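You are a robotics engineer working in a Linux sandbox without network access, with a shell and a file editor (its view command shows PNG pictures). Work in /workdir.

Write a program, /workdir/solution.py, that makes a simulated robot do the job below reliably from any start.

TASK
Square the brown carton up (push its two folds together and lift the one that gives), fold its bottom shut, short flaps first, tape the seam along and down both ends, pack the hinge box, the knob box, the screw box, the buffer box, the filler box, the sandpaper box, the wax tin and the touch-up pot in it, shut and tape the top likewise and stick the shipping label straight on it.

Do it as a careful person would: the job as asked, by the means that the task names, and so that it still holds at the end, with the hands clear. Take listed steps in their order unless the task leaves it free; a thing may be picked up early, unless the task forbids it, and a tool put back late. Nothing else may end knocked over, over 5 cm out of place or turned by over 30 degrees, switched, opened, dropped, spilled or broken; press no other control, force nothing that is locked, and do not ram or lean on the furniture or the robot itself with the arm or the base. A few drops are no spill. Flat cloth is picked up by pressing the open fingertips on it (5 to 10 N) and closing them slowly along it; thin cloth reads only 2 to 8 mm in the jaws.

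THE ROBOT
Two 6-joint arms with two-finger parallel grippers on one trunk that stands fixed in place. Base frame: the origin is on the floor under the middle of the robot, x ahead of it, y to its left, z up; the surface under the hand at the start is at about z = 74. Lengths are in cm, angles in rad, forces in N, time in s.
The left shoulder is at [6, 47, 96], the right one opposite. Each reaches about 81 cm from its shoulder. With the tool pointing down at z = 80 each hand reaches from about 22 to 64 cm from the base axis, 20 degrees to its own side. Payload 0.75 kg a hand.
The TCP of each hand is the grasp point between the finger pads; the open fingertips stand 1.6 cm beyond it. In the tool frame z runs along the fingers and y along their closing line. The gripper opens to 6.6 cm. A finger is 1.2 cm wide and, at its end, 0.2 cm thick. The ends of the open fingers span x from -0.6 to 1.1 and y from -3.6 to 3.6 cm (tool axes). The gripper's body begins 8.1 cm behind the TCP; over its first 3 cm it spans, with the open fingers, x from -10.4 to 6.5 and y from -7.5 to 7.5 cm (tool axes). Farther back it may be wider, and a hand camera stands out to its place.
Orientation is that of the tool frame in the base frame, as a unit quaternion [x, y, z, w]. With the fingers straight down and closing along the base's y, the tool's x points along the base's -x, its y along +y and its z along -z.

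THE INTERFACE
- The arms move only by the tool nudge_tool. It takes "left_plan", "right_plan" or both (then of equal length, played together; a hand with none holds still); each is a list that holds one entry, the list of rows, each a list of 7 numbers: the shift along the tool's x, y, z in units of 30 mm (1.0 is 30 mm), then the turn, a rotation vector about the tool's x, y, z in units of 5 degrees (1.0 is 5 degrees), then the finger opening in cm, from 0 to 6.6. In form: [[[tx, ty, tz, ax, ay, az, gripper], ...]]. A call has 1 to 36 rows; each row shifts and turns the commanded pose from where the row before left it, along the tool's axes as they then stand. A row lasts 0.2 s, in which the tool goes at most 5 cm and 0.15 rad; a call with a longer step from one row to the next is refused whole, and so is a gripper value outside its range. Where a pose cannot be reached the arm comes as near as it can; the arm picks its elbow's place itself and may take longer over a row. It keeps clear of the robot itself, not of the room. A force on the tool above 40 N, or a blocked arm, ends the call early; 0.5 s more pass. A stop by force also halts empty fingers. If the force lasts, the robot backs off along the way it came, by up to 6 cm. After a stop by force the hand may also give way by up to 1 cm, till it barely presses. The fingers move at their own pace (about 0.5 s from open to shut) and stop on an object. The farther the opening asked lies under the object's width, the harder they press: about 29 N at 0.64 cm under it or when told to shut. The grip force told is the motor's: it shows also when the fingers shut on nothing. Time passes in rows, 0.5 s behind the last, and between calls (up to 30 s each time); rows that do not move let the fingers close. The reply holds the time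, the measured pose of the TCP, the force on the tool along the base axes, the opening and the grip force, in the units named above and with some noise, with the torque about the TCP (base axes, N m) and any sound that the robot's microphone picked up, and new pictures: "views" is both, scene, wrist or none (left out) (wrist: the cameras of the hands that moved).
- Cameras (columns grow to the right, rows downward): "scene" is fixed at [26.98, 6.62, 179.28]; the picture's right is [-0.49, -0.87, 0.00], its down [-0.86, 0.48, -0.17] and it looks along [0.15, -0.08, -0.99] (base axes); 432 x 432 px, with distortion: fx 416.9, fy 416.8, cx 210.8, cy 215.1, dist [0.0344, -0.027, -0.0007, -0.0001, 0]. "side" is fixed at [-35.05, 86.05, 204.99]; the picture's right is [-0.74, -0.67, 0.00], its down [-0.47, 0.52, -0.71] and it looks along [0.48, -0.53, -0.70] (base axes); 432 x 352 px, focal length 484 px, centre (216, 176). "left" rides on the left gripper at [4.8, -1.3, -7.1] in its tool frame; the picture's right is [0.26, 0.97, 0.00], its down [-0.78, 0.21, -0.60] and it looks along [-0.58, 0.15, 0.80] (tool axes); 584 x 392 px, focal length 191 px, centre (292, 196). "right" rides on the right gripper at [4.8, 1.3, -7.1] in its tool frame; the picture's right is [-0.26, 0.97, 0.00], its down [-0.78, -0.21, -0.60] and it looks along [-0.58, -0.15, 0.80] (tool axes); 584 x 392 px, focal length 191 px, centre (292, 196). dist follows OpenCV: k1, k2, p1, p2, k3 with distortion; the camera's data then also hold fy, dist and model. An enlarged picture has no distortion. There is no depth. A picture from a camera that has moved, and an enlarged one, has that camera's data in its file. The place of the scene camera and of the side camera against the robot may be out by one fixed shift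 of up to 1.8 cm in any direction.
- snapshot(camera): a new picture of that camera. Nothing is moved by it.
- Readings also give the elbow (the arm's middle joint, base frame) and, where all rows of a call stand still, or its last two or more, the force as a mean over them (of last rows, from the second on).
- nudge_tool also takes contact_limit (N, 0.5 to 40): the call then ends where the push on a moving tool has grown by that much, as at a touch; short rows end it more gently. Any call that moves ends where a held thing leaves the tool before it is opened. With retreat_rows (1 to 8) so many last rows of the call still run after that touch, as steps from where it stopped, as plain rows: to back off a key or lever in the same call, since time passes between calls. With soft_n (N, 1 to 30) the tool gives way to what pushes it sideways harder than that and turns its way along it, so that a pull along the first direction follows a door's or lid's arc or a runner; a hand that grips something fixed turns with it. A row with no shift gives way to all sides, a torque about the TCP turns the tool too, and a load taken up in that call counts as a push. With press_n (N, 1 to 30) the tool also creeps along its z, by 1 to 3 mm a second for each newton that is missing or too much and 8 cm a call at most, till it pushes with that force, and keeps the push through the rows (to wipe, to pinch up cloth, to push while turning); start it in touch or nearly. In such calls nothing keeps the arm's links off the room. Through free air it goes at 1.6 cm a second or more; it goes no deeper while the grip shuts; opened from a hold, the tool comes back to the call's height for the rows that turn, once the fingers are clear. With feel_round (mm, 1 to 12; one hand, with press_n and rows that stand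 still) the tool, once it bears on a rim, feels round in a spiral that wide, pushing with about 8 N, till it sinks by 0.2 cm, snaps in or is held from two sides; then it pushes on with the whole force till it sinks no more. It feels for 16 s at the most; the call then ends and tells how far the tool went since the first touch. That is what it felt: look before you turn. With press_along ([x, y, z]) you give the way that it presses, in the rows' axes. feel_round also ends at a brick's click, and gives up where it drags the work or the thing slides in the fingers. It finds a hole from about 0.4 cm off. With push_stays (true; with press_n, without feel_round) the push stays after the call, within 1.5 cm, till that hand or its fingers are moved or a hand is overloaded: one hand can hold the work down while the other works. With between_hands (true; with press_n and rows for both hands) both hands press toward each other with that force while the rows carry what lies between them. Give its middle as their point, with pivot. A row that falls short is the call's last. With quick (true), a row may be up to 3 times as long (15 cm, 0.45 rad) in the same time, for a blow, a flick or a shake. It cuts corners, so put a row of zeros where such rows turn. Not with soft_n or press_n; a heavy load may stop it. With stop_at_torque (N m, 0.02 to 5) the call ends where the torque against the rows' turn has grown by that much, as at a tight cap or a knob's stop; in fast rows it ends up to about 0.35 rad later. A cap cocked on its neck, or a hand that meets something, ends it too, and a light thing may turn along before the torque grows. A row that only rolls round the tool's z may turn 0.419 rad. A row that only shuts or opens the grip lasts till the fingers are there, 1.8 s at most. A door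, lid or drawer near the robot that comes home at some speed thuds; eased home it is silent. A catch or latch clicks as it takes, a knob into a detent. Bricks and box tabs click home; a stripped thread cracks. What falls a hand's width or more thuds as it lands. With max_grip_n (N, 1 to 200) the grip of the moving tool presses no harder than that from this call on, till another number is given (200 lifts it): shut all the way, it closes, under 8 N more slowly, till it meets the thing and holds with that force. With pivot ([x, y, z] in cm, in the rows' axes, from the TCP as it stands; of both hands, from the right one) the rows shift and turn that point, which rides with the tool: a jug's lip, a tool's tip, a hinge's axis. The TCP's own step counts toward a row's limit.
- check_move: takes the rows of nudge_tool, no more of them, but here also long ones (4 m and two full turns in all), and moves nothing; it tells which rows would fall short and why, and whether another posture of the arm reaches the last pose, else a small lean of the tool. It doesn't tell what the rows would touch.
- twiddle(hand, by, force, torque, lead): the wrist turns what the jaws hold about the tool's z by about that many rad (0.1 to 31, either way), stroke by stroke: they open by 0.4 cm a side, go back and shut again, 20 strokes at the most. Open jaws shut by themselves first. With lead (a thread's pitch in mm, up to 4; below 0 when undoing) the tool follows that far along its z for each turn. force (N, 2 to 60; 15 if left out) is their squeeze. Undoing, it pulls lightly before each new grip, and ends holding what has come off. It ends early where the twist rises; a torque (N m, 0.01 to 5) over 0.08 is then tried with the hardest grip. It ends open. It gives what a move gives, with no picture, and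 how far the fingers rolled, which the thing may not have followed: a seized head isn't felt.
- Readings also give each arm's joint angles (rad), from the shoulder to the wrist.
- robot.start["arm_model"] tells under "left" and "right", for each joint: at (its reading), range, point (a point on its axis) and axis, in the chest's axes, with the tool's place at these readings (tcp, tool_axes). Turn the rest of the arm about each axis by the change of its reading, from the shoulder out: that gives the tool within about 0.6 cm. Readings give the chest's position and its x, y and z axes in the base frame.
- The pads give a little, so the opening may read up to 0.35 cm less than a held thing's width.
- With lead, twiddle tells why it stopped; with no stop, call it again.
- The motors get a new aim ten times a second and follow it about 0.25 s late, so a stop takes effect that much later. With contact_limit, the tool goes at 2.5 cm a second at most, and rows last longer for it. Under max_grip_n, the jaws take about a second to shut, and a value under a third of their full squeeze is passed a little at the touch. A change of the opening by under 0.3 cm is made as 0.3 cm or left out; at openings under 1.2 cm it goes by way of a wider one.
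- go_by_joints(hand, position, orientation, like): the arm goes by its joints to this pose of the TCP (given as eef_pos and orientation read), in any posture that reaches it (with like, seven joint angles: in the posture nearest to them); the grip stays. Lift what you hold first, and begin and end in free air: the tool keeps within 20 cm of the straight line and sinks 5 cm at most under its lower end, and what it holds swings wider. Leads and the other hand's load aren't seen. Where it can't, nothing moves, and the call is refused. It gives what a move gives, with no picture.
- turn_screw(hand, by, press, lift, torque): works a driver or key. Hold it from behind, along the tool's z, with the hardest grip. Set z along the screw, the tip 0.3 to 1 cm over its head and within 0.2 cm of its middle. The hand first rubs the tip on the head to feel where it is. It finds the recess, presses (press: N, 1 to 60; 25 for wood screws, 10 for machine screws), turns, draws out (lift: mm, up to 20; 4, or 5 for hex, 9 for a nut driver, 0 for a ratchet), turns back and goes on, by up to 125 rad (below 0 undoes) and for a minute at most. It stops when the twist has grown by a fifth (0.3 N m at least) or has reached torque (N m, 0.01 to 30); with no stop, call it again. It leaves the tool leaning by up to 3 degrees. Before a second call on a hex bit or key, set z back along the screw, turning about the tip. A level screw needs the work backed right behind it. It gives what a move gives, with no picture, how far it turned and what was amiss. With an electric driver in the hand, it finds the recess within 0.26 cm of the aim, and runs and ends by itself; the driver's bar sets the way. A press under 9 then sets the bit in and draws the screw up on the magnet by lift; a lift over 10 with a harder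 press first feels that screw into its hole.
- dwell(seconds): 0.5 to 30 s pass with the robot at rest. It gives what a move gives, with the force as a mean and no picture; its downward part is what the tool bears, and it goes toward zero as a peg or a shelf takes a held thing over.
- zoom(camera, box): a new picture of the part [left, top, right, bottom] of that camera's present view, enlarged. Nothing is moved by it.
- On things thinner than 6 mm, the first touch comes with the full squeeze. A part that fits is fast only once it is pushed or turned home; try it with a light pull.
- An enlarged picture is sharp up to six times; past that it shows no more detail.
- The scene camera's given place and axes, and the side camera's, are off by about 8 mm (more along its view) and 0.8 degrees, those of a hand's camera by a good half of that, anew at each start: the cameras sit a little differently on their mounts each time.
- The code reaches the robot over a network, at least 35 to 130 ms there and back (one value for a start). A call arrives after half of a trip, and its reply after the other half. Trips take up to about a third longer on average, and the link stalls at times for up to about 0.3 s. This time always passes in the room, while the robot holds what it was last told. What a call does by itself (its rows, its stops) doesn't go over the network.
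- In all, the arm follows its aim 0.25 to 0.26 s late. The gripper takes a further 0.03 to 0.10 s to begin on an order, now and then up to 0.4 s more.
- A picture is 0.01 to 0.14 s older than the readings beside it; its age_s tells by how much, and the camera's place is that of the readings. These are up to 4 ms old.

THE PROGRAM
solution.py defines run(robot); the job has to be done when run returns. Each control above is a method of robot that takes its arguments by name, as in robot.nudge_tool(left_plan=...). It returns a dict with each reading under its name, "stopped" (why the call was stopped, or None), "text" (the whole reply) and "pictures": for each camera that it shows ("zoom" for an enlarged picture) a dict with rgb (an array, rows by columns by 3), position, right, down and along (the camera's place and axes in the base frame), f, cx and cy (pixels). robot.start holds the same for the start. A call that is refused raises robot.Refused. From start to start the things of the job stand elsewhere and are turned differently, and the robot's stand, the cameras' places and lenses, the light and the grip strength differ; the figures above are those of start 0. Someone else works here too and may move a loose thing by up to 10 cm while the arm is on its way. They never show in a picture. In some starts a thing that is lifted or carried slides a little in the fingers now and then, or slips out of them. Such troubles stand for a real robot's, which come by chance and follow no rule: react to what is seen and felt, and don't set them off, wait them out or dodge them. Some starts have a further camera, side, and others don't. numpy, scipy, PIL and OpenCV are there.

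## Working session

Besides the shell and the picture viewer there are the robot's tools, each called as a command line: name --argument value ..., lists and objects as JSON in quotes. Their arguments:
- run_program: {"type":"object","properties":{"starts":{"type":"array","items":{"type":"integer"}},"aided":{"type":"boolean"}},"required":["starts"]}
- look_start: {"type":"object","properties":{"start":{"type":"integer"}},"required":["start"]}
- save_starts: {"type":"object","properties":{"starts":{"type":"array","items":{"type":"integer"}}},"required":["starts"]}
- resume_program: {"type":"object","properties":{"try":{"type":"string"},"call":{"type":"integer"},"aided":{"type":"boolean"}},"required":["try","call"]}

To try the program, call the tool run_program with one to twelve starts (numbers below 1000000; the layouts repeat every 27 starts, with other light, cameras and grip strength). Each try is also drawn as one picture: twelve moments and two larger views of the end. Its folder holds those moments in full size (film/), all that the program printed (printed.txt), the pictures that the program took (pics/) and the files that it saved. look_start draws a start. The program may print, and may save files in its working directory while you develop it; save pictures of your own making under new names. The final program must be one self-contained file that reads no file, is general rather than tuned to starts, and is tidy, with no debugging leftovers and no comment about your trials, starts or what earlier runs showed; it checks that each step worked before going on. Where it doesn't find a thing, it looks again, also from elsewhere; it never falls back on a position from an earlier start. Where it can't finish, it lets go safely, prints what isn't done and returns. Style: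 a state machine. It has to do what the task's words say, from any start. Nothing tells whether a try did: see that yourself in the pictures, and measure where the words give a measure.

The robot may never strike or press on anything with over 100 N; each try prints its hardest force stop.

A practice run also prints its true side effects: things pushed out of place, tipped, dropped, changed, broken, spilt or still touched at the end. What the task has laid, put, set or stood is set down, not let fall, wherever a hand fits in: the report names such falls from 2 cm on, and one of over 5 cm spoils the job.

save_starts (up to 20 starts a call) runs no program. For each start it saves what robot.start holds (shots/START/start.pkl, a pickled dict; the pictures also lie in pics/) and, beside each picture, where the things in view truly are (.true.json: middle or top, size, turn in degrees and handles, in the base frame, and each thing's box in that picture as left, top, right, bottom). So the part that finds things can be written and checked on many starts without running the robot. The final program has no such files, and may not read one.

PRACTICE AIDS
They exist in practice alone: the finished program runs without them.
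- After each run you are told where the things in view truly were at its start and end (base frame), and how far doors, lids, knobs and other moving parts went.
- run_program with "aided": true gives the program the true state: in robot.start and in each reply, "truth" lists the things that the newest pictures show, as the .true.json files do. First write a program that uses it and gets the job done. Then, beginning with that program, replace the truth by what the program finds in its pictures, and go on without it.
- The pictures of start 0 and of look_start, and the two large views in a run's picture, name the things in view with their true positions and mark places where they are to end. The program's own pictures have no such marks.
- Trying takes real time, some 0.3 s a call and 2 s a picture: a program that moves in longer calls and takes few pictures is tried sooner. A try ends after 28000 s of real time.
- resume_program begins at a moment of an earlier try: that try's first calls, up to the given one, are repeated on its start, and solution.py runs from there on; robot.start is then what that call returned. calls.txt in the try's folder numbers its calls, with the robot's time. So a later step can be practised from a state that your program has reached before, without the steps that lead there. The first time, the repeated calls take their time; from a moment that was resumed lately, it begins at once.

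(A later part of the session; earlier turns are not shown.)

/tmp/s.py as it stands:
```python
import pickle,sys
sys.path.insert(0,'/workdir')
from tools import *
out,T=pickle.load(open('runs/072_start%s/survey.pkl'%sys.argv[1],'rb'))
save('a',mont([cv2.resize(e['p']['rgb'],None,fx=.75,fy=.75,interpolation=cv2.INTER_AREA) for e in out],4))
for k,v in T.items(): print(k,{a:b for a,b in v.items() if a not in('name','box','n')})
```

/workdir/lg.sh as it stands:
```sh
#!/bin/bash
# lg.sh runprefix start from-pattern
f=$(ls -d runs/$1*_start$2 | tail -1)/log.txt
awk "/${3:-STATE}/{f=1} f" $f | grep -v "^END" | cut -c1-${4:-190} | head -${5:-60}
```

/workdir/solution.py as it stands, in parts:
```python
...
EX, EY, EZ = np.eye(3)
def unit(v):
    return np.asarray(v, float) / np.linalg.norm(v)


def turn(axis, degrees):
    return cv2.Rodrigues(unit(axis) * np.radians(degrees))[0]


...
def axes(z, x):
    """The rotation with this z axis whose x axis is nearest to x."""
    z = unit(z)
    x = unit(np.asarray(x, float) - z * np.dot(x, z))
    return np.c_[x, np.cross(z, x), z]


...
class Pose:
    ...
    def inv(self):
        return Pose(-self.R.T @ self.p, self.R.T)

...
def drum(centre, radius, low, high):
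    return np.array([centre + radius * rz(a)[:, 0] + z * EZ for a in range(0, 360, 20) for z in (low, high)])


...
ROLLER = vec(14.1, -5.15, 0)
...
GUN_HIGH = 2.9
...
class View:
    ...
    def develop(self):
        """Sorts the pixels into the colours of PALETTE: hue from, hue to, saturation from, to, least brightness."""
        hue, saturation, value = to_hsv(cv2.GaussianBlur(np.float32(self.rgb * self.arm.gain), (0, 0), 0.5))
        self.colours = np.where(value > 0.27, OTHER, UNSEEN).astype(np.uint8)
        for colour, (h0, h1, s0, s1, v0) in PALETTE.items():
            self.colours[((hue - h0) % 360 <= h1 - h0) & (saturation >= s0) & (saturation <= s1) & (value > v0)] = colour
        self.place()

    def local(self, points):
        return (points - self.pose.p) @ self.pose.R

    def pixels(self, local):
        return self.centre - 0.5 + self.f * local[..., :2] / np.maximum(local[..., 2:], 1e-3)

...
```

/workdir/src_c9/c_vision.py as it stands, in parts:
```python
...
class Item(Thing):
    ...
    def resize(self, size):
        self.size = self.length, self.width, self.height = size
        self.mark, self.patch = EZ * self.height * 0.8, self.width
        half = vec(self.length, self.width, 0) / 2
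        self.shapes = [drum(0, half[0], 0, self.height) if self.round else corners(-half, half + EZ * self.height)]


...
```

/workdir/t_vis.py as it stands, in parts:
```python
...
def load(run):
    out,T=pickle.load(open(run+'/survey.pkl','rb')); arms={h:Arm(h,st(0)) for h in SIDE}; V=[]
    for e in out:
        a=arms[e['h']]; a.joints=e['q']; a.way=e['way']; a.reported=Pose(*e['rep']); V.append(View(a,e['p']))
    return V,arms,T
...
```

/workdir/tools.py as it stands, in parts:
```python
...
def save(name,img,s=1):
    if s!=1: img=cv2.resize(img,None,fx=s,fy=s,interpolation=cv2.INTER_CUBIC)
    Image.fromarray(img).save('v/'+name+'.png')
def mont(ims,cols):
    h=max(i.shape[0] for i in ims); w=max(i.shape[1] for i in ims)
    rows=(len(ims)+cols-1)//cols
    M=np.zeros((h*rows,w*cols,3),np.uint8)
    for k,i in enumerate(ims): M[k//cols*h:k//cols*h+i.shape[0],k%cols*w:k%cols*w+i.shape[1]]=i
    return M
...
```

View /workdir/v/a.png

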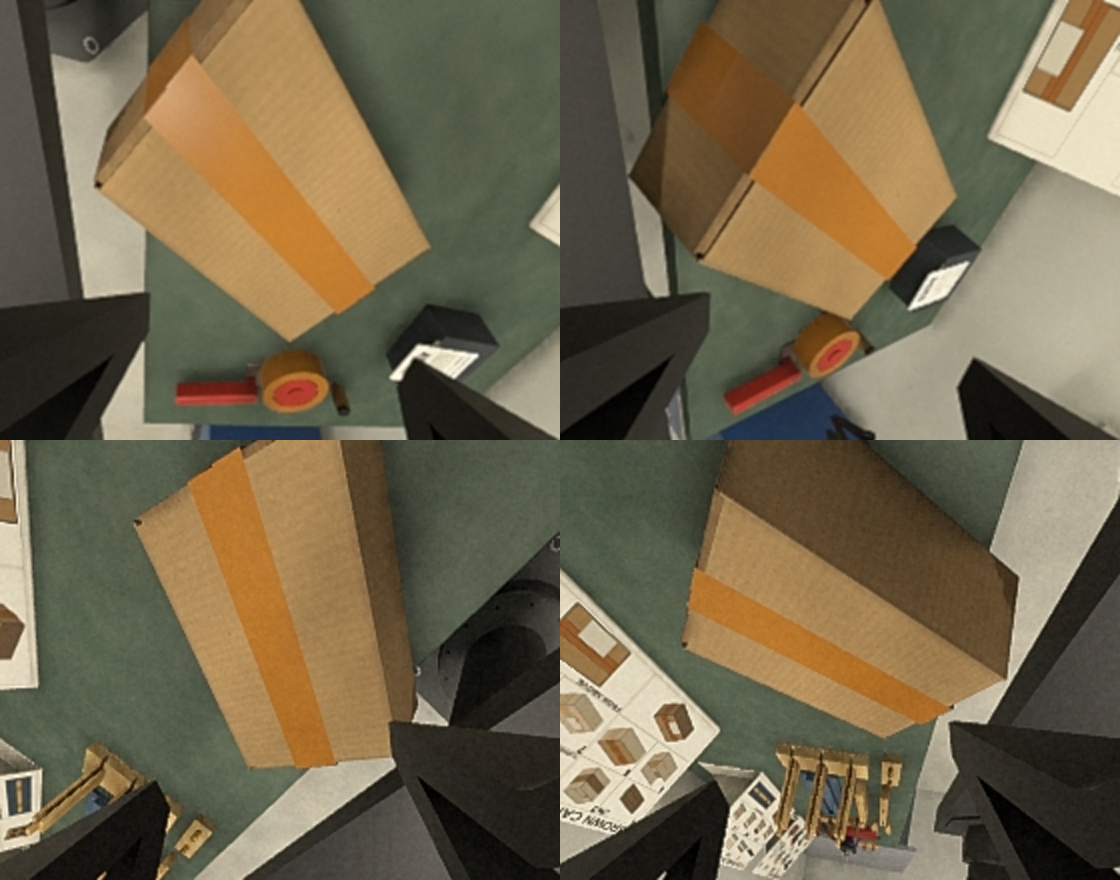

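```bash
cd /workdir; ls runs/077_start35/film | tr '\n' ' '; python3 - <<'E'
from tools import *
P=sorted(glob.glob('runs/077_start35/film/*.png'))
ims=[np.array(Image.open(p).convert('RGB')) for p in P]; print([i.shape for i in ims][:2])
h,w=ims[0].shape[:2]
ims=[cv2.resize(ims[k][int(h*.4):int(h*.8),int(w*.15):int(w*.65)],(450,400),interpolation=cv2.INTER_CUBIC) for k in(6,11)]
ims.append(cv2.resize(np.array(Image.open('runs/077_start35/pics/492_scene.png').convert('RGB')),(450,400)))
save('a',mont(ims,3))
E
```

```text
00_0s.png 01_44s.png 02_89s.png 03_116s.png 04_172s.png 05_246s.png 06_350s.png 07_482s.png 08_667s.png 09_779s.png 10_911s.png 11_970s.png [(400, 640, 3), (400, 640, 3)]
```

View /workdir/v/a.png

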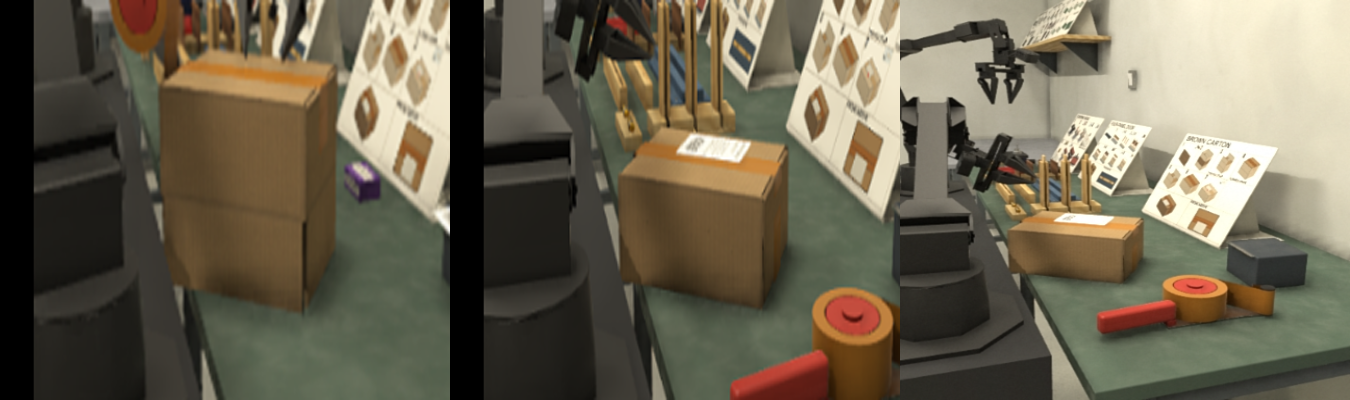

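```bash
cd /workdir; sed -n '/^def fit_hanging_gun/,/^def fit_carton/p' src/c_vision.py | head -24; sed -n '/^class View/,/^class Calibration/p' src/c_vision.py | head -75; grep -n "^def \|^class " src/c_vision.py | tr '\n' ' '; grep -n "def " t_vis.py
```

```text
def fit_hanging_gun(views, gun, tool, hanging):
    """The tool's pose in the frame of the gun that it holds, and how well that matches."""
    def changed(x):
        return Pose(hanging.p + vec(x[0], 0, x[1]), rz(x[3]) @ ry(x[2]) @ hanging.R)

    def model(x):
        pose = tool @ changed(x).inv() @ Pose(-GUN_HIGH * EZ)
        return [pose @ shape for shape in gun.shapes]

    x, match = fit(views, gun.look, model, [(0, 0, pivot, 0) for pivot in (0, 15)], (0.8, 0.4, 5, 2), margin=6,
                   prior=lambda x: 40 * ((x / vec(1.5, 0.5, 10, 2)) ** 2).sum())
    return changed(x), match


def seeming_rise(views, thing):
    """By how much the thing seems to stand above the bench."""
    def model(x):
        return [(on_table(*x[:3]) + EZ * x[3]) @ shape for shape in thing.shapes]

    return fit(views, thing.look, model, [(*thing.pose.p[:2], thing.yaw, 0)], (0.5, 0.5, 0, 0.5), most=10)[0][3]


# ---------------------------------------------------------------- things

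class View:
    """A hand camera's picture and the joint angles it was taken at."""

    def __init__(self, arm, picture):
        self.arm, self.rgb = arm, picture["rgb"]
        self.f, self.centre = picture["f"], vec(picture["cx"], picture["cy"])
        self.joints, self.way = inverse(arm.hand, arm.reported, arm.joints), arm.way.copy()
        self.seat = arm.reported.inv() @ Pose(picture["position"], axes(picture["along"], picture["right"]))
        self.develop()

    def place(self):
        arm = self.arm
        self.pose = forward(arm.hand, self.joints + arm.offsets + arm.play * self.way) @ self.seat @ arm.mount
        return self.pose

    def develop(self):
        """Sorts the pixels into the colours of PALETTE: hue from, hue to, saturation from, to, least brightness."""
        hue, saturation, value = to_hsv(cv2.GaussianBlur(np.float32(self.rgb * self.arm.gain), (0, 0), 0.5))
        self.colours = np.where(value > 0.27, OTHER, UNSEEN).astype(np.uint8)
        for colour, (h0, h1, s0, s1, v0) in PALETTE.items():
            self.colours[((hue - h0) % 360 <= h1 - h0) & (saturation >= s0) & (saturation <= s1) & (value > v0)] = colour
        self.place()

    def local(self, points):
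        return (points - self.pose.p) @ self.pose.R

    def pixels(self, local):
        return self.centre - 0.5 + self.f * local[..., :2] / np.maximum(local[..., 2:], 1e-3)

    def colour_at(self, points, colours=None):
        colours = self.colours if colours is None else colours
        u, v = np.moveaxis(np.round(self.pixels(self.local(points))).astype(int), -1, 0)
        height, width = colours.shape
        inside = (u >= 0) & (u < width) & (v >= 0) & (v < height)
        return np.where(inside, colours[v * inside, u * inside], UNSEEN)


def balance(arm, views):
    """Sets the camera's colour gains by the green of the bench."""
    rgb = np.vstack([view.rgb for view in views])
    hue, saturation, value = to_hsv(rgb)
    arm.gain = BENCH_RGB / np.median(rgb[(abs(hue - 130) < 60) & (abs(saturation - 0.24) < 0.16) & (value > 0.2)], axis=0)


def find_fingertips(view, mask):
    pixels = np.argwhere(cv2.morphologyEx(mask, cv2.MORPH_OPEN, np.ones((2, 2))))[:, ::-1]
    found = []
    for side in (-1, 1):
        end, root = view.pixels(view.seat.inv() @ np.array([(1, side * 3.4, TIP), (2, side * 4.3, -3)]))
        near = pixels[np.linalg.norm(pixels - end, axis=1) < 35]
        reach = near @ unit(end - root)
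        found.append(near[reach > reach.max() - 2].mean(axis=0))
    return np.array(found)


def match_features(views, masks):
    """Pairs of rays to the same spot: the numbers of the two views and the ray in each."""
    sift = cv2.SIFT_create(contrastThreshold=0.02, enable_precise_upscale=True)
    features, pairs = [], []
    for i, view in enumerate(views):
        free = 1 - cv2.dilate(masks[view.arm.hand], np.ones((13, 13)))
        keys, looks = sift.detectAndCompute(cv2.cvtColor(view.rgb, cv2.COLOR_RGB2GRAY), free)
        if len(keys) < 10:
            continue
        rays = np.array([[*((vec(*key.pt) + 0.5 - view.centre) / view.f), 1] for key in keys])
        looks = np.sqrt(looks / looks.sum(axis=1, keepdims=True))
        for j, other_rays, other_looks in features:
            unlike = np.sqrt(np.maximum(2 - 2 * looks @ other_looks.T, 0))
            best, two = unlike.argmin(axis=1), np.partition(unlike, 1, axis=1)
            sure = (unlike.argmin(axis=0)[best] == np.arange(len(best))) & (two[:, 0] < 0.75 * two[:, 1])
            pairs += [(i, j, *rays[k], *other_rays[best[k]]) for k in np.flatnonzero(sure)]
        features.append((i, rays, looks))
    return np.array(pairs)


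14:def to_hsv(rgb): 18:class View: 55:def balance(arm, views): 62:def find_fingertips(view, mask): 73:def match_features(views, masks): 93:def ray_misses(views, pairs): 103:class Calibration: 152:def look_of(own, partly=(), maybe=(), hiding=range(BLUE, GREEN + 1)): 160:class Window: 207:def climb(score, x, steps, halvings=4): 228:def fit(views, look, model, starts, steps, margin=3.0, most=6, prior=lambda x: 0): 247:def spots(views, look, z, size, near=None): 262:def find_thing(views, thing, others=(), near=None): 278:def refit(views, thing): 288:def fit_carton(views, guesses, loose=(12, 12, 12, 12)): 297:def fit_hanging_gun(views, gun, tool, hanging): 311:def seeming_rise(views, thing): 321:class Thing: 337:class Item(Thing): 354:def make_items(): 362:class Gun(Thing): 372:class Label(Thing): 387:class Blank(Thing): 395:class Clutter: 5:def load(run):
12:def things(V):
17:def report(W,T):
27:def overlay(v,shapes,col=(255,0,255),im=None):
```

```bash
cd /workdir; sed -n '/^def look_of/,/^def seeming_rise/p' src/c_vision.py | head -120; sed -n 1,30p t_vis.py | cut -c1-200
```

```text
def look_of(own, partly=(), maybe=(), hiding=range(BLUE, GREEN + 1)):
    """What each colour says for a thing being there: its own, those it partly has, may have, or may hide behind."""
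    worth = np.full(GREEN + 1, -1, np.float32)
    for colours, value in ((hiding, -0.4), ((UNSEEN, OTHER, *maybe), 0), (partly, 0.05), (own, 1)):
        worth[list(colours)] = value
    return worth


class Window:
    """The part of a view in which a thing is fitted, with each pixel's worth."""

    def __init__(self, view, look, points, margin):
        self.view = view
        local = view.local(points)
        self.range = np.linalg.norm(local.mean(axis=0))
        pixels = view.pixels(np.c_[local[:, :2], np.maximum(local[:, 2], 1)])
        border = margin * view.f / max(local[:, 2].mean(), 8)
        size = view.colours.shape[::-1]
        self.low = np.clip(pixels.min(axis=0) - border, 0, size).astype(int)
        high = np.clip(pixels.max(axis=0) + border, 0, size).astype(int)
        self.worth = look[view.colours[self.low[1]:high[1], self.low[0]:high[0]]] * (local[:, 2].max() > 3)
        self.own = (self.worth == 1).sum()
        self.zoom = 1
        if self.own and max(self.worth.shape) < 110:
            self.zoom = 2
            self.worth = cv2.resize(self.worth, None, fx=2, fy=2)
        self.weight = min(1, self.range / 25) / self.zoom ** 2

    def draw(self, shapes):
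        """The outline of convex shapes, each given by its corners."""
        mask = np.zeros(self.worth.shape, np.uint8)
        for shape in shapes:
            local = self.view.local(shape)
            front = local[:, 2] > 1
            if not front.all():
                a, b = local[front][:, None], local[~front][None]
                local = np.vstack([local[front], (a + (b - a) * (1 - a[..., 2:]) / (b - a)[..., 2:]).reshape(-1, 3)])
            if len(local):
                pixels = (self.view.pixels(local) - self.low + 0.5) * self.zoom - 0.5
                cv2.fillConvexPoly(mask, cv2.convexHull(np.int32(pixels * 16)), 1, shift=4)
        return mask

    def score(self, shapes):
        mask = self.draw(shapes)
        return self.weight * cv2.mean(self.worth, mask)[0] * cv2.countNonZero(mask)

    def tally(self, shapes):
        """Inside the outline: own, alien, telling and all pixels; in a ring round it: own and telling pixels."""
        mask = self.draw(shapes)
        reach = int(1.5 * self.zoom * self.view.f / self.range)
        inside, ring = self.worth[mask > 0], self.worth[cv2.dilate(mask, np.ones((2 * reach + 1,) * 2)) > mask]
        return self.weight * vec((inside > 0.5).sum(), (inside < -0.3).sum(), (inside != 0).sum(), len(inside),
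                                 (ring > 0.5).sum(), (ring != 0).sum())


def climb(score, x, steps, halvings=4):
    """Pattern search for the highest score."""
    x, best, steps = np.array(x, float), score(x), np.diag(np.array(steps, float))
    for _ in range(halvings + 1):
        for _ in range(12):
            before = x
            for step in steps[steps.any(axis=1)]:
                for trial in (x + step, x - step):
                    value = score(trial)
                    if value > best:
                        x, best = trial, value
                        break
            if x is before:
                break
            value = score(2 * x - before)
            if value > best:
                x, best = 2 * x - before, value
        steps = steps / 2
    return best, x


def fit(views, look, model, starts, steps, margin=3.0, most=6, prior=lambda x: 0):
    """Fits model(x), a list of convex shapes, to the views; returns x and how well it matches, 1 at best."""
    points = np.vstack([shape for x in starts for shape in model(x)])
    windows = sorted((Window(view, look, points, margin) for view in views), key=lambda w: -w.own * w.weight * w.zoom ** 2)
    windows = [window for window in windows[:most] if window.own > 15]
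    if not windows:
        return np.array(starts[0], float), 0

    def score(x):
        shapes = model(x)
        return sum(window.score(shapes) for window in windows) - prior(x)

    rough = max((climb(score, x, steps, 1) for x in starts), key=lambda found: found[0])[1]
    x = climb(score, rough, np.array(steps) / 2, 3)[1]
    own, alien, known, area, spill, ring = sum(window.tally(model(x)) for window in windows)
    known = max(known, area / 3, 1)
    return x, min(1, 2.5 * own / known) - 2 * alien / known - 1.5 * spill / max(ring, 1)


def spots(views, look, z, size, near=None):
    """The likeliest places on the plane z for a thing of about this size, best first."""
    grid = np.stack(np.meshgrid(np.arange(14, 86, 0.5), np.arange(-70, 60, 0.5), [z], indexing="ij"), axis=-1)[:, :, 0]
    total, seen = 0, 0.5
    for view in views:
        colours = view.colour_at(grid)
        total, seen = total + (look[colours] == 1), seen + (colours != UNSEEN)
    plan = np.float32(total / seen)
    likely = cv2.GaussianBlur(plan, (0, 0), size * 0.6) - cv2.GaussianBlur(plan, (0, 0), size * 1.5)
    if near is not None:
        likely[np.linalg.norm(grid[..., :2] - near[:2], axis=-1) > 16] = 0
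    peaks = (likely == cv2.dilate(likely, np.ones((9, 9)))) & (likely > max(0.02, 0.15 * likely.max()))
    return grid[peaks][np.argsort(-likely[peaks])]


def find_thing(views, thing, others=(), near=None):
    """Where the thing stands on the bench, not within other things, and how well it matches there."""
    def model(x):
        pose = on_table(*x)
        return [pose @ shape for shape in thing.shapes]

    places = [spot for spot in spots(views, thing.look, TABLE + thing.mark[2], thing.patch, near)
              if all(block.distance(spot) > 1.2 for other in others for block in other.blocks())]
    found = [(0, None, 0)]
    for rank, spot in enumerate(places[:3]):
import sys,glob,pickle,time
for f in ('a_base','b_shapes','c_vision'): exec(open('src/%s.py'%f).read())
from tools import save,mont,truth,st
np.set_printoptions(precision=2,suppress=True,linewidth=200)
def load(run):
    out,T=pickle.load(open(run+'/survey.pkl','rb')); arms={h:Arm(h,st(0)) for h in SIDE}; V=[]
    for e in out:
        a=arms[e['h']]; a.joints=e['q']; a.way=e['way']; a.reported=Pose(*e['rep']); V.append(View(a,e['p']))
    return V,arms,T
PAINT=np.uint8([(0,0,0),(255,0,255),(60,90,60),(180,140,90),(130,130,130),(255,255,255),(0,0,255),(0,200,200),(255,255,0),(255,0,0),(255,128,0),(140,0,200),(0,255,0)])

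def things(V):
    out={}
    for t in (Blank(),Gun(),Label(),*make_items().values()):
        t.pose,t.match=find_thing(V,t,[o for o in out.values() if o.name!='flat carton']); out[t.name]=t
    return out
def report(W,T):
    for n,t in W.items():
        k={'flat carton':'brown carton','tape gun':'red tape gun'}.get(n,n); yaw=T[k]['yaw']+(90 if n in('flat carton','shipping label') else 0)
        print(' %s %s %.0f m%.2f'%(n[:4],np.round(t.pose.p[:2]-T[k]['centre'][:2],1),wrap(t.yaw-yaw,90 if 'knob' in n else 180)*(not getattr(t,'round',0)),t.match),end='')
    print()
if __name__=='__main__':
  for run in sorted(glob.glob('runs/072*')):
    V,arms,T=load(run); t=time.time(); c=Calibration(V); W=things(V)
    dz=[seeming_rise(V,i) for i in W.values() if isinstance(i,Item)]; print(run,c.agreeing,np.round(dz,1),*c.x.reshape(2,-1)[:,6:12]); c.lower(np.median(dz)); W=things(V)
    print('  ->',c.agreeing,'%.2f'%np.median([seeming_rise(V,i) for i in W.values() if isinstance(i,Item)]),'%.1fs'%(time.time()-t)); report(W,T)
def overlay(v,shapes,col=(255,0,255),im=None):
    im=np.clip(v.rgb*v.arm.gain,0,255).astype(np.uint8) if im is None else im
    for sh in shapes:
        l=v.local(sh)
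```

```bash
cd /workdir; cat > tv.py <<'E'
import sys,os,pickle,types,runpy
os.makedirs('/tmp/tv',exist_ok=True); os.chdir('/tmp/tv'); globals().update(runpy.run_path('/workdir/solution.py')); os.chdir('/workdir')
from tools import save,mont
PAINT=np.uint8([(0,0,0),(255,0,255),(60,90,60),(180,140,90),(130,130,130),(255,255,255),(0,0,255),(0,200,200),(255,255,0),(255,0,0),(255,128,0),(140,0,200),(0,255,0)])
def records(run,tag=None):
    f=open('runs/%s/views.pkl'%run,'rb')
    while 1:
        try: t,n,V,more,T=pickle.load(f)
        except EOFError: return
        if tag in(None,t):
            for v in V: v.rgb=cv2.imdecode(v.rgb,1); v.develop()
            yield n,V,more,T
def overlay(v,shapes,col=(255,0,255),im=None,s=1):
    im=cv2.resize(np.clip(v.rgb*v.arm.gain,0,255).astype(np.uint8),None,fx=s,fy=s,interpolation=cv2.INTER_CUBIC) if im is None else im
    for sh in shapes:
        l=v.local(sh); l=l[l[:,2]>1]
        if len(l): cv2.polylines(im,[cv2.convexHull(np.int32(((v.pixels(l)+.5)*s-.5)*16))],True,col,1,cv2.LINE_AA,4)
    return im
def truegun(T,G):
    t=T['red tape gun']; d=unit(np.array(t['centre'])-t['handles'][0]); z=unit(G.R[:,2]-d*(d@G.R[:,2])); return Pose(t['centre'],axes(z,turn(z,-10.36)@d))
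E
python3 - <<'E'
from tv import *
ims=[]
for n,V,(gun,tool,h),T in records('077_start35','gun'):
    G=tool@h.inv(); S=gun.shapes+[drum(ROLLER+GUN_HIGH*EZ,1.2,-2.6,2.6)]
    for v in V:
        im=overlay(v,[G@(s-GUN_HIGH*EZ) for s in S]); overlay(v,[truegun(T,G)@(s-GUN_HIGH*EZ) for s in S],(0,255,0),im); ims.append(im)
save('a',mont(ims,2))
E
```

```text
(no output)
```

View /workdir/v/a.png

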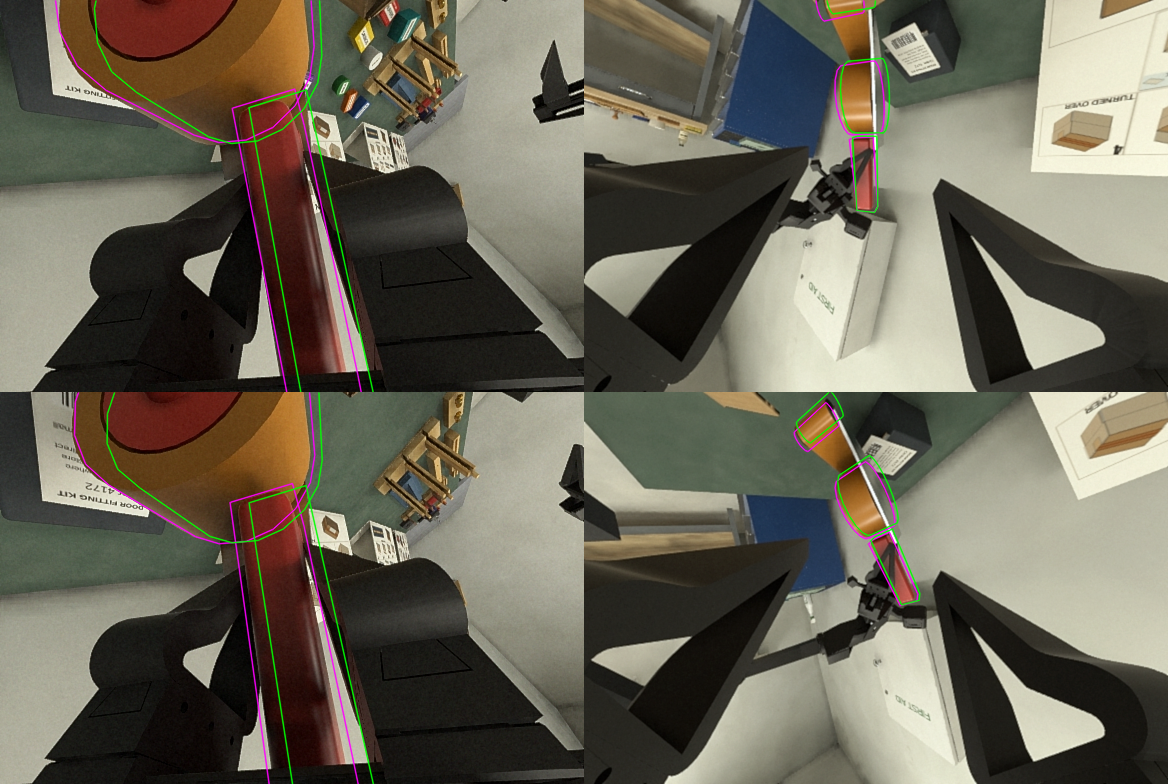

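```bash
cd /workdir; grep -n "def stand" -A22 exp/g.py | cut -c1-220 | head -30; ./lg.sh 077 29 "STATE stand" 130 12 | grep -v PLAN; grep -E " clear:" runs/077_start35/log.txt | cut -c1-120;  ./lg.sh 077 35 "STATE turn_over" 170 42 | grep -v "PLAN\|look_at\|measure" | sed 's/ g[0-9.]*//g'; ./lg.sh 077 35 "STATE take_label" 130 30
```

```text
STATE stand 79 t 171
80 175 park:1522 r [28.1 -33.2 109.9] e[0.1 -0.2 -0.1] F[1 0 -3] g6.6
81 178 stand:1824 l [23.8 -6.8 91.1] e[0.2 0.3 -0.3] F[-1 -2 2] g4.0
82 179 settle:382 l [23.9 -7. 91.4] e[0.3 0. -0.1] F[0 5 2] g4.0
83 180 settle:382 l [23.4 -7.2 91.8] e[-0.1 -0.2 0.3] F[1 -2 -4] g4.0
84 181 settle:382 l [23.4 -7.2 91.8] e[-0.2 -0.2 0.4] F[0 -5 -3] g4.0
85 182 stand:1826 l [27.9 -9.7 90.6] e[-0.1 0. -0.4] F[-2 7 2] g4.0
86 184 stand:1827 l [28.1 -10.2 91.6] e[0.1 -0.5 0.5] F[1 0 7] g0.4
87 186 stand:1830 l [28.2 -9.7 102. ] e[0. 0. -0.5] F[-1 1 -5] g0.2
88 190 stand:1831 l [42.7 -1. 103.3] e[-0. -0. -0.2] F[0 -1 2] g0.2
89 192 stand:1832 l [41.8 -1.9 98.3] e[0.1 0.1 -0.4] F[-6 8 -3] g0.2
37 89 clear:1661 r [45.6 -11.1 81.3] e[0.1 0.1 0.1] F[-7 -7 0] g5.0
38 94 clear:1662 r [36.2 -7.1 77.3] e[-0. 0.2 0.1] F[0 0 -4] g5.0
39 96 clear:1664 r [36.2 -7.3 90.1] e[-0.1 0. -0.1] F[-1 -1 -3] g5.0
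STATE turn_over 179 t 389
180 397 turn_over:2004 l [21.6 2.6 93.9] e[-0. 0.3 -0.3] F[1 -1 1]
181 402 turn_over:2004 r [47.9 -17.6 94.3] e[-0.2 0.3 0.1] F[-12 -2 2]
182 403 turn_over:2005 l [23.7 1.1 86.4] e[0.3 0.1 0.2] F[-2 4 4] r [46.4 -16.1 86.3] e[-0. 0.4 0.1] F[2 0 2]
183 404 settle:382 l [23.4 0.9 86.3] e[0. -0.1 0. ] F[-3 4 4] r [46.3 -16.5 85.9] e[-0.1 0.1 -0.3] F[2 1 1]
184 406 settle:382 r [46.2 -16.6 85.7] e[-0.3 -0.1 -0.5] F[4 0 -1]
185 407 settle:382 r [46.5 -16.5 86.6] e[0.1 0. 0.4] F[-2 -1 -4]
186 408 turn_over:2008 l [24.6 -0.8 86.1] e[-0.9 -0.1 -0.2] F[-12 12 7] r [45.2 -15.8 86.6] e[0.9 -0.9 0.4] F[17 -3 -6]
  SQUEEZE 16 1.97
187 409 turn_over:2008 l [24.6 -1. 86. ] e[-1.1 -0.2 -0.2] F[-14 13 6] r [45.2 -15.8 86.6] e[1.1 -1.1 0.4] F[20 -4 -7]
  SQUEEZE 18 2.40
188 410 turn_over:2012 l [24.6 -1. 87.3] e[-1.2 -0.1 -0.7] F[-8 4 -7] r [45.3 -15.9 88.3] e[1.3 -1.2 0.3] F[20 -4 -6]
  SQUEEZE 14 2.79
189 412 turn_over:2014 l [27.4 3.1 87.3] e[-1.1 0.1 -0.7] F[-12 19 4] r [41.5 -17.6 88.1] e[1.9 -2. 0.1] F[20 -20 -6]
  SQUEEZE 25 3.43
190 413 turn_over:2014 l [32.3 6.6 87.4] e[0.8 1.1 -0.6] F[-9 27 2] r [36.6 -17.5 88.1] e[2. -2. 0.1] F[10 -28 -4]
  SQUEEZE 29 3.23
191 415 turn_over:2015 l [32.4 6.8 93.5] e[0.8 1. -0.6] F[0 19 -8] r [35.8 -17.4 94.3] e[1.2 -1.6 0.2] F[9 -22 -4]
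  SQUEEZE 21 2.64
192 419 turn_over:2018 l [32.4 7. 93.4] e[0.8 1.2 -0.6] F[-10 33 3] r [36.1 -17.4 94. ] e[1.4 -1.7 0. ] F[0 -32 1]
  SQUEEZE 33 2.92
193 424 turn_over:2018 l [32.3 6.9 94.1] e[0.8 0.8 0.2] F[1 14 -1] r [35.3 -17.3 93.5] e[0.7 -1.2 -0.4] F[5 -17 -2]
  SQUEEZE 15 1.90
194 425 turn_over:2019 l [32.9 7.1 87.1] e[1.4 1.2 0.2] F[-6 29 8] r [35.6 -17.3 86.5] e[1.1 -1.4 -0.4] F[-1 -28 -1]
  SQUEEZE 29 2.47
195 427 turn_over:2021 l [32.3 7.8 84.3] e[0.9 1.1 -0.4] F[2 14 -8] r [35.4 -17.6 84.6] e[0.8 -0.9 -0.1] F[7 -15 -6]
  SQUEEZE 15 2.00
196 429 turn_over:2021 l [32.1 8.4 81.8] e[0.8 1.4 -0.7] F[-4 19 -7] r [35.5 -17.9 82.4] e[0.8 -1.1 -0.2] F[9 -17 -6]
  SQUEEZE 19 2.53
197 430 turn_over:2023 l [32.1 8. 81.5] e[1.5 1.3 0.1] F[-2 26 10] r [35. -18.2 81.4] e[1.1 -1.4 0.1] F[7 -29 3]
  SQUEEZE 28 2.70
198 432 turn_over:2024 l [31. 9.6 81.2] e[0.1 -0.3 0.6] F[-1 -3 7] r [35. -19.3 80.8] e[-0.1 0.5 0.2] F[-5 -1 3]
199 433 turn_over:2025 l [30.6 15.1 92.9] e[0.4 0.1 0.2] F[4 -3 -4] r [35.7 -24.8 92.5] e[-0.1 0.1 -0.1] F[-1 0 -5]
  CARTON turn_over upright 4 m0.90 [32.5 -1.1 5.4] err [0.1 -0.7 -0. ] yaw -1 tilt 90 wall [88.8]/90 flaps [0.5, 1.1, -0.2, 1.1] / [1. 0. -1. -1.] 0.2s
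STATE pack 207 t 450
STATE take_label 416 t 926
417 930 park:1522 l [27.7 32.8 110.2] e[-0.3 -0.2 0.2] F[0 0 -3] g6.6
418 934 take_label:2088 r [60.7 -31.2 90. ] e[0. 0.4 -0.3] F[-7 -2 0] g6.6
  SEE shipping label True m0.99 moved 0.2 err [-0.1 -1. ] -0
  PLAN plan_label 1.80 (10, 15) 0.1s
420 941 take_label:2094 r [58.3 -26.9 87.4] e[-0.1 0.5 -0.1] F[2 1 3] g2.5
421 942 take_label:2095 r [58.5 -26.7 81.6] e[0.1 0.6 0.1] F[-4 -2 5] g2.5
422 943 settle:382 r [58.3 -27.4 81.2] e[-0.1 -0.1 -0.3] F[2 1 2] g2.5
423 944 settle:382 r [58.3 -27.5 81.1] e[-0.1 -0.1 -0.4] F[1 1 -1] g2.5
424 945 settle:382 r [58.2 -27.6 81. ] e[-0.2 -0.2 -0.4] F[0 0 0] g2.5
425 947 take_label:2097 r [61.9 -26.6 81.9] e[0. 0.4 0.4] F[-5 -3 4] g2.5
426 948 take_label:2098 r [62. -26.6 81.8] e[0.1 0.4 0.3] F[-7 -2 5] g0.0
427 950 take_label:2099 r [61.9 -26.9 83.1] e[-0. 0.1 0.1] F[5 4 -6] g0.0
428 952 take_label:2100 r [57.9 -27.3 93.4] e[-0. 0.1 -0.1] F[6 2 -4] g0.0
STATE lay_label 428 t 952
429 956 lay_label:2111 r [35.9 -2.8 96.9] e[0. -0.1 0.3] F[-2 -10 1] g0.0
430 957 settle:382 r [35.9 -2.6 96.7] e[-0. 0.1 0.2] F[0 -5 0] g0.0
431 958 settle:382 r [35.9 -2.6 96.2] e[0. 0. -0.3] F[3 12 -1] g0.0
432 960 settle:382 r [35.7 -2.7 96.4] e[-0.1 -0.1 -0.1] F[2 4 -3] g0.0
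434 962 lay_label:2114 r [35.8 -2.5 88.8] e[-0.1 0.1 0. ] F[-2 -8 1] g0.0
435 964 lay_label:2115 r [35.1 -1.8 85.3] e[0.2 0.2 0.3] F[1 11 -3] g0.0
436 966 lay_label:2117 r [35. -2.1 85.7] e[0.1 -0.1 0. ] F[2 8 -4] g1.4
437 967 lay_label:2118 r [33.4 -0.7 85.9] e[0.2 0. 0.3] F[-2 -12 2] g1.4
  WARN lay_label:2119 right slack -2 at 8/9 q=[85. 59. 37. 118. -107. 15.]
438 969 lay_label:2119 r [28.9 2.3 93.1] e[0. 0. 0.] F[0 6 -3] g1.4 right hand out of reach, approached as far as the arm can: row
  NOTE 438 lay_label:2119 right hand out of reach, approached as far as the arm can: row 8 (row 8: joint 5 at its end (1 is at the
FAIL lay_label 438 Trouble('right hand out of reach, approached as far as the arm can: row 8 (row 8: joint 5 at its end (1 is at t
```

```bash
cd /workdir; wc -l runs/077_start35/calls.txt; sed -n '1,3p;197,203p' runs/077_start35/calls.txt | cut -c1-150; grep -n "Standing\|bend\|-12" exp/*.py | grep -i "stand\|bend" | cut -c1-200 | head; sed -n '/^def label_tool/,$p' src/d_plan.py; grep -n "LABEL_WAY =" -A2 src/d_plan.py
```

```text
441 runs/077_start35/calls.txt
1 2.0 s nudge_tool
2 4.9 s nudge_tool
3 7.3 s nudge_tool
197 430.1 s nudge_tool
198 431.8 s nudge_tool
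199 433.4 s nudge_tool
200 439.5 s nudge_tool
201 439.7 s snapshot
202 442.4 s nudge_tool
203 442.5 s snapshot
def label_tool(sheet, swing, pitch, up=0.0, ahead=0.0):
    """The tool that pinches the free end of a label lying at `sheet`."""
    return sheet @ tip_at((1.5 - LABEL_LONG + ahead, 0, up), rz(swing) @ ry(pitch) @ axes(EX, EY))


def label_place(top):
    return top @ Pose((3.8, 0, 0.3), rz(-90))


def plan_label(label, top, obstacles, carton):
    """The merit, and the swing and pitch at which the right hand takes the label."""
    sheet = label + FEEDER_HIGH * EZ

    def merit(swing, pitch):
        pinch = label_tool(sheet, swing, pitch)
        back = sheet.R @ rz(swing) @ -EX
        laying = [label_tool(label_place(top), swing, *step) for step in ((15, 10, 1.2), *LABEL_WAY[::4], (25, 2.5, -5))]
        return min(rate(RIGHT, [pinch + 3.5 * back, pinch, pinch + 4 * back + 11 * EZ], 2.5, obstacles + carton, 1, 1.0),
                   rate(RIGHT, laying, 0, obstacles, 1)) - abs(swing) / 80 - abs(pitch - 15) / 50

    return best_of(product(range(-30, 51, 10), (15, 21, 27)), merit)
496:LABEL_WAY = [(15, 6, 1.2), (15, 4.3, 1.2), (17, 3, 0.55), (21, 1.5, 0.1), (25, 0.5, 0)]
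497-
498-
```

```bash
cd /workdir; sed -n '/^def needed_room/,/^def label_tool/p' src/d_plan.py | head -118; sed -n '/^class Thing/,/^class Gun/p;/^class Label/,/^class Clutter/p' src/c_vision.py; sed -n '/^def refit/,/^def fit_hanging/p' src/c_vision.py
```

```text
def needed_room(work, packing):
    """Points that the carton and the hands pass just over the bench once the carton stands."""
    outline = patch(-WIDE, WIDE, -LONG, LONG) + 1.5 * EZ
    points = [work.toward(packing, part) @ outline for part in np.linspace(0, 1, 8)]
    points += [pose @ hull(5) for out in (0, 1.8) for pose in squeezers(packing, out, 0, 1).values()]
    points = np.vstack(points)
    return points[points[:, 2] < TABLE + 6]


# ---------------------------------------------------------------- goods

FLOOR, HOVER = 0.6, 6.0
LONG_ENDS, SHORT_ENDS, ON_TOP = [(3.5, 1), (3.5, -1)], [(-3.5, 1), (-3.5, -1)], (3, 0)
SLOTS = {"filler box": LONG_ENDS, "sandpaper box": LONG_ENDS, "buffer box": [*SHORT_ENDS, ON_TOP],
         "wax tin": [*SHORT_ENDS, ON_TOP], "screw box": [*SHORT_ENDS, ON_TOP], "hinge box": [(3.7, 0)],
         "knob box": [(-3.7, 0.3), (-3.7, -0.3)], "touch-up pot": [(-3.7, 0.3), (-3.7, -0.3)]}
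Pick = namedtuple("Pick", "hand pitch yaw lean")


def item_grip(item, pitch, yaw=0.0, lean=0.0):
    """The tool in the item's frame, closing across its width."""
    R = rz(yaw) @ rx(lean) @ ry(-pitch) @ DOWN
    tips = max(0.6 + 2.6 * abs(sind(lean)), item.height - 2.3) + 0.3 * abs(sind(pitch))
    return Pose(EZ * (tips - TIP * R[2, 2]) + R[:, 1] * R[2, 1] * (item.height / 2 - tips - TIP) - 0.25 * R[:, 0], R)


def wide_for(item, spare=2.2):
    return round(min(OPEN, item.width + spare), 1)


def pick_options(item, obstacles):
    """For each hand and pitch, the best way to take the item with its merit, best first."""
    period = 15 if item.round else 90 if item.length < item.width + 0.5 else 180
    found = []
    for hand, pitch in product(SIDE, range(-48, 49, 6)):
        def merit(yaw, off, lean):
            grasp = item.pose @ item_grip(item, pitch, yaw + off, lean)
            above = [grasp, grasp + 4 * EZ]
            return rate(hand, above, wide_for(item, 2.2 + abs(off) / 20), obstacles, enough=1.2) - abs(off) / 30 - abs(lean) / 15

        value, style = best_of(product(range(0, 360, period), [0] if item.round else (0, -12, 12, -24, 24), [0]), merit)
        if value < 0.8 and not item.round:
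            value, style = best_of(product(range(0, 360, period), (0, -12, 12, -24, 24), (0, -9, 9, -17, 17)), merit)
        if value > -2.5:
            found.append((value - abs(pitch) / 80, Pick(hand, pitch, style[0] + style[1], style[2])))
    return sorted(found, reverse=True)


def in_slot(foot, item, place, facing, lean, nod):
    """The held item's frame at its place; it leans so that the hand stays between the flaps."""
    x, y, z = place
    R = ry(-np.sign(x) * lean) @ rz(-90 * facing) @ ry(-nod)
    return foot @ Pose((x, y, z + item.width / 2 * sind(lean) + item.length / 2 * abs(sind(nod))), R)


def way_into(foot, hand, place, release):
    """Tool poses from over the carton's flaps down to the release."""
    over = Pose(foot @ vec(0, place[1] * 0.3, 24), release.R)
    for _ in range(10):
        if ease(postures(hand, over)[0][0]) < 4:
            over = Pose(over.p, turn(np.cross(EZ, shoulder(hand) - over.p), 4) @ over.R)
    return [over, release + (8.5 - place[2]) * EZ, release]


def plan_packing(item, picks, foot, place, obstacles):
    """The merit, the best of the picks and the way of holding the item at its place (facing, lean, nod)."""
    def merit(pick, facing, lean, nod):
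        release = in_slot(foot, item, place, facing, lean, nod) @ item_grip(item, pick.pitch)
        way = [release + (8.5 - place[2]) * part * EZ for part in (0, 0.5, 1)]
        return rate(pick.hand, way, wide_for(item, 1.2), obstacles, enough=0.7) - abs(nod) / 25 - lean / 100

    found = (-np.inf, None, None)
    for taking, pick in picks:
        if taking + 1.85 + min(taking, 1.85) > found[0]:
            placing, style = best_of(product([pick], (1, -1), (15, 19, 23), (0, -8, 8, -14, 14)), merit)
            found = max(found, (taking + placing + min(taking, placing), pick, style[1:]), key=lambda one: one[0])
    return found


def plan_setting_aside(item, busy, clutter, obstacles):
    """The merit, the pick and the held item's frame at a free place, away from the `busy` points."""
    places = np.mgrid[24:66:1.5, -60:44:1.5, TABLE + 1:TABLE + 2].reshape(3, -1).T
    free = np.min([cKDTree(busy[:, :2]).query(places[:, :2])[0] + 0.5, clutter.margin(places) + 1,
                   *(obstacle.distance(places) for obstacle in obstacles)], axis=0) - np.hypot(item.length, item.width) / 2

    found = (-np.inf, None, None)
    for taking, pick in pick_options(item, obstacles)[:10]:
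        stretch = np.linalg.norm((places - shoulder(pick.hand))[:, :2], axis=1)
        liking = 1.5 * np.minimum(free / 2.5, 1) - np.maximum(stretch - 52, 0) / 14 - np.maximum(26 - stretch, 0) / 10
        liking -= np.linalg.norm(places - item.pose.p, axis=1) / 150
        liking[(free < 0.3) | (stretch > 57 + 20 * abs(sind(pick.pitch)))] = -np.inf
        for _ in range(5):
            k = liking.argmax()
            if taking + 2 + min(taking, 2) + liking[k] <= found[0]:
                break
            spot, outward = places[k, :2], heading(places[k] - shoulder(pick.hand))

            def merit(aside):
                release = on_table(*spot, outward + aside) @ item_grip(item, pick.pitch)
                return rate(pick.hand, [release, release + 4 * EZ], wide_for(item), obstacles) - abs(wrap(aside, 180)) / 90

            placing, (aside,) = best_of(product(range(-180, 180, 30)), merit)
            found = max(found, (taking + placing + min(taking, placing) + liking[k], pick, on_table(*spot, outward + aside)),
                        key=lambda one: one[0])
            liking[np.linalg.norm(places - places[k], axis=1) < 5] = -np.inf
    return found


# ---------------------------------------------------------------- the label

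LABEL_WAY = [(15, 6, 1.2), (15, 4.3, 1.2), (17, 3, 0.55), (21, 1.5, 0.1), (25, 0.5, 0)]


def label_tool(sheet, swing, pitch, up=0.0, ahead=0.0):
class Thing:
    """Something on the bench, made of convex shapes; it is sought by a patch of its own colour at `mark`."""

    def __init__(self, name, look, shapes, mark, patch, yaws, steps=(1, 1, 12)):
        self.name, self.look, self.shapes, self.yaws, self.steps = name, look, shapes, yaws, steps
        self.mark, self.patch = vec(*mark), patch
        self.pose = None

    @property
    def yaw(self):
        return heading(self.pose.R[:, 0])

    def blocks(self):
        return [(Block if len(shape) <= 8 else Cylinder).around(self.name, self.pose, shape) for shape in self.shapes]


class Item(Thing):
    """One of the goods; its frame lies in the middle of its underside, with x along its length."""

    def __init__(self, name, colour, size, round_=False):
        self.colour, self.round = colour, round_
        look = look_of([GREY, WHITE]) if colour == WHITE else \
            look_of([colour], [GREY, WHITE], [CARD] if colour in (ORANGE, YELLOW) else [])
        super().__init__(name, look, [], (0, 0, 0), 0, (0,) if round_ else (0, 45, 90, 135), (1, 1, 0 if round_ else 12))
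        self.resize(size)

    def resize(self, size):
        self.size = self.length, self.width, self.height = size
        self.mark, self.patch = EZ * self.height * 0.8, self.width
        half = vec(self.length, self.width, 0) / 2
        self.shapes = [drum(0, half[0], 0, self.height) if self.round else corners(-half, half + EZ * self.height)]


def make_items():
    return {item.name: item for item in (
        Item("hinge box", BLUE, (7, 4.8, 3.6)), Item("knob box", TEAL, (5, 4.8, 4)),
        Item("screw box", YELLOW, (5.8, 4, 2.8)), Item("buffer box", RED, (5.5, 3.8, 2.2)),
        Item("filler box", ORANGE, (7, 3.4, 2.2)), Item("sandpaper box", PURPLE, (7, 4.8, 2.5)),
        Item("wax tin", GREEN, (5, 5, 2.6), True), Item("touch-up pot", WHITE, (4.4, 4.4, 4), True))}


class Gun(Thing):
class Label(Thing):
    """The label on its feeder; x runs from its free end into the feeder."""

    def __init__(self):
        sheet = corners((-LABEL_LONG, -LABEL_WIDE, FEEDER_HIGH), (LABEL_LONG, LABEL_WIDE, FEEDER_HIGH))[::2]
        super().__init__("shipping label", look_of([WHITE], [GREY]), [sheet], EZ * FEEDER_HIGH, 8, range(-60, 90, 30))

    def blocks(self):
        return [Block.around("label feeder", self.pose, corners((-3.3, -6, 0), (8.5, 6, FEEDER_HIGH))), *super().blocks()]


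CARTON_LOOK = look_of([CARD], maybe=[ORANGE, YELLOW])
FOLD_A, HINGE_B, FOLD_C, BLANK = 12.0, -12.0, -29.1, HIGH + FLAP


class Blank(Thing):
    """The flat carton; its frame lies under the middle of the lower long wall, with y toward that wall's fold."""

    def __init__(self):
        sheet = np.array([(x, y, z) for x in (-BLANK, BLANK) for y, z in ((FOLD_A, 0.1), (FOLD_A, 0.7), (HINGE_B, 0.1), (FOLD_C, 1.1))])
        super().__init__("flat carton", CARTON_LOOK, [sheet], (0, (FOLD_A + FOLD_C) / 2, 0.8), 24, range(-60, 61, 30), (2, 2, 5))


class Clutter:
def refit(views, thing):
    """The thing's pose near where it was last seen, and how well it matches there."""
    def placed(x):
        return Pose((*x[:2], thing.pose.p[2]), rz(x[2]))

    x, match = fit(views, thing.look, lambda x: [placed(x) @ shape for shape in thing.shapes],
                   [(*thing.pose.p[:2], thing.yaw)], np.array(thing.steps) * 0.7)
    return placed(x), match


def fit_carton(views, guesses, loose=(12, 12, 12, 12)):
    """The carton that fits best, from guesses of one stance; `loose` tells how unsure its flaps' angles are."""
    stance, expected = guesses[0].stance, guesses[0].values
    steps = vec(2, 2, 6, 6 * (stance != UPRIGHT), *loose)
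    x, match = fit(views, CARTON_LOOK, lambda x: Carton(stance, *x).shapes(), [guess.values for guess in guesses], steps,
                   margin=9, prior=lambda x: 15 * (((x - expected)[3:] / (steps[3:] + 1)) ** 2).sum())
    return Carton(stance, *x), match


def fit_hanging_gun(views, gun, tool, hanging):
```

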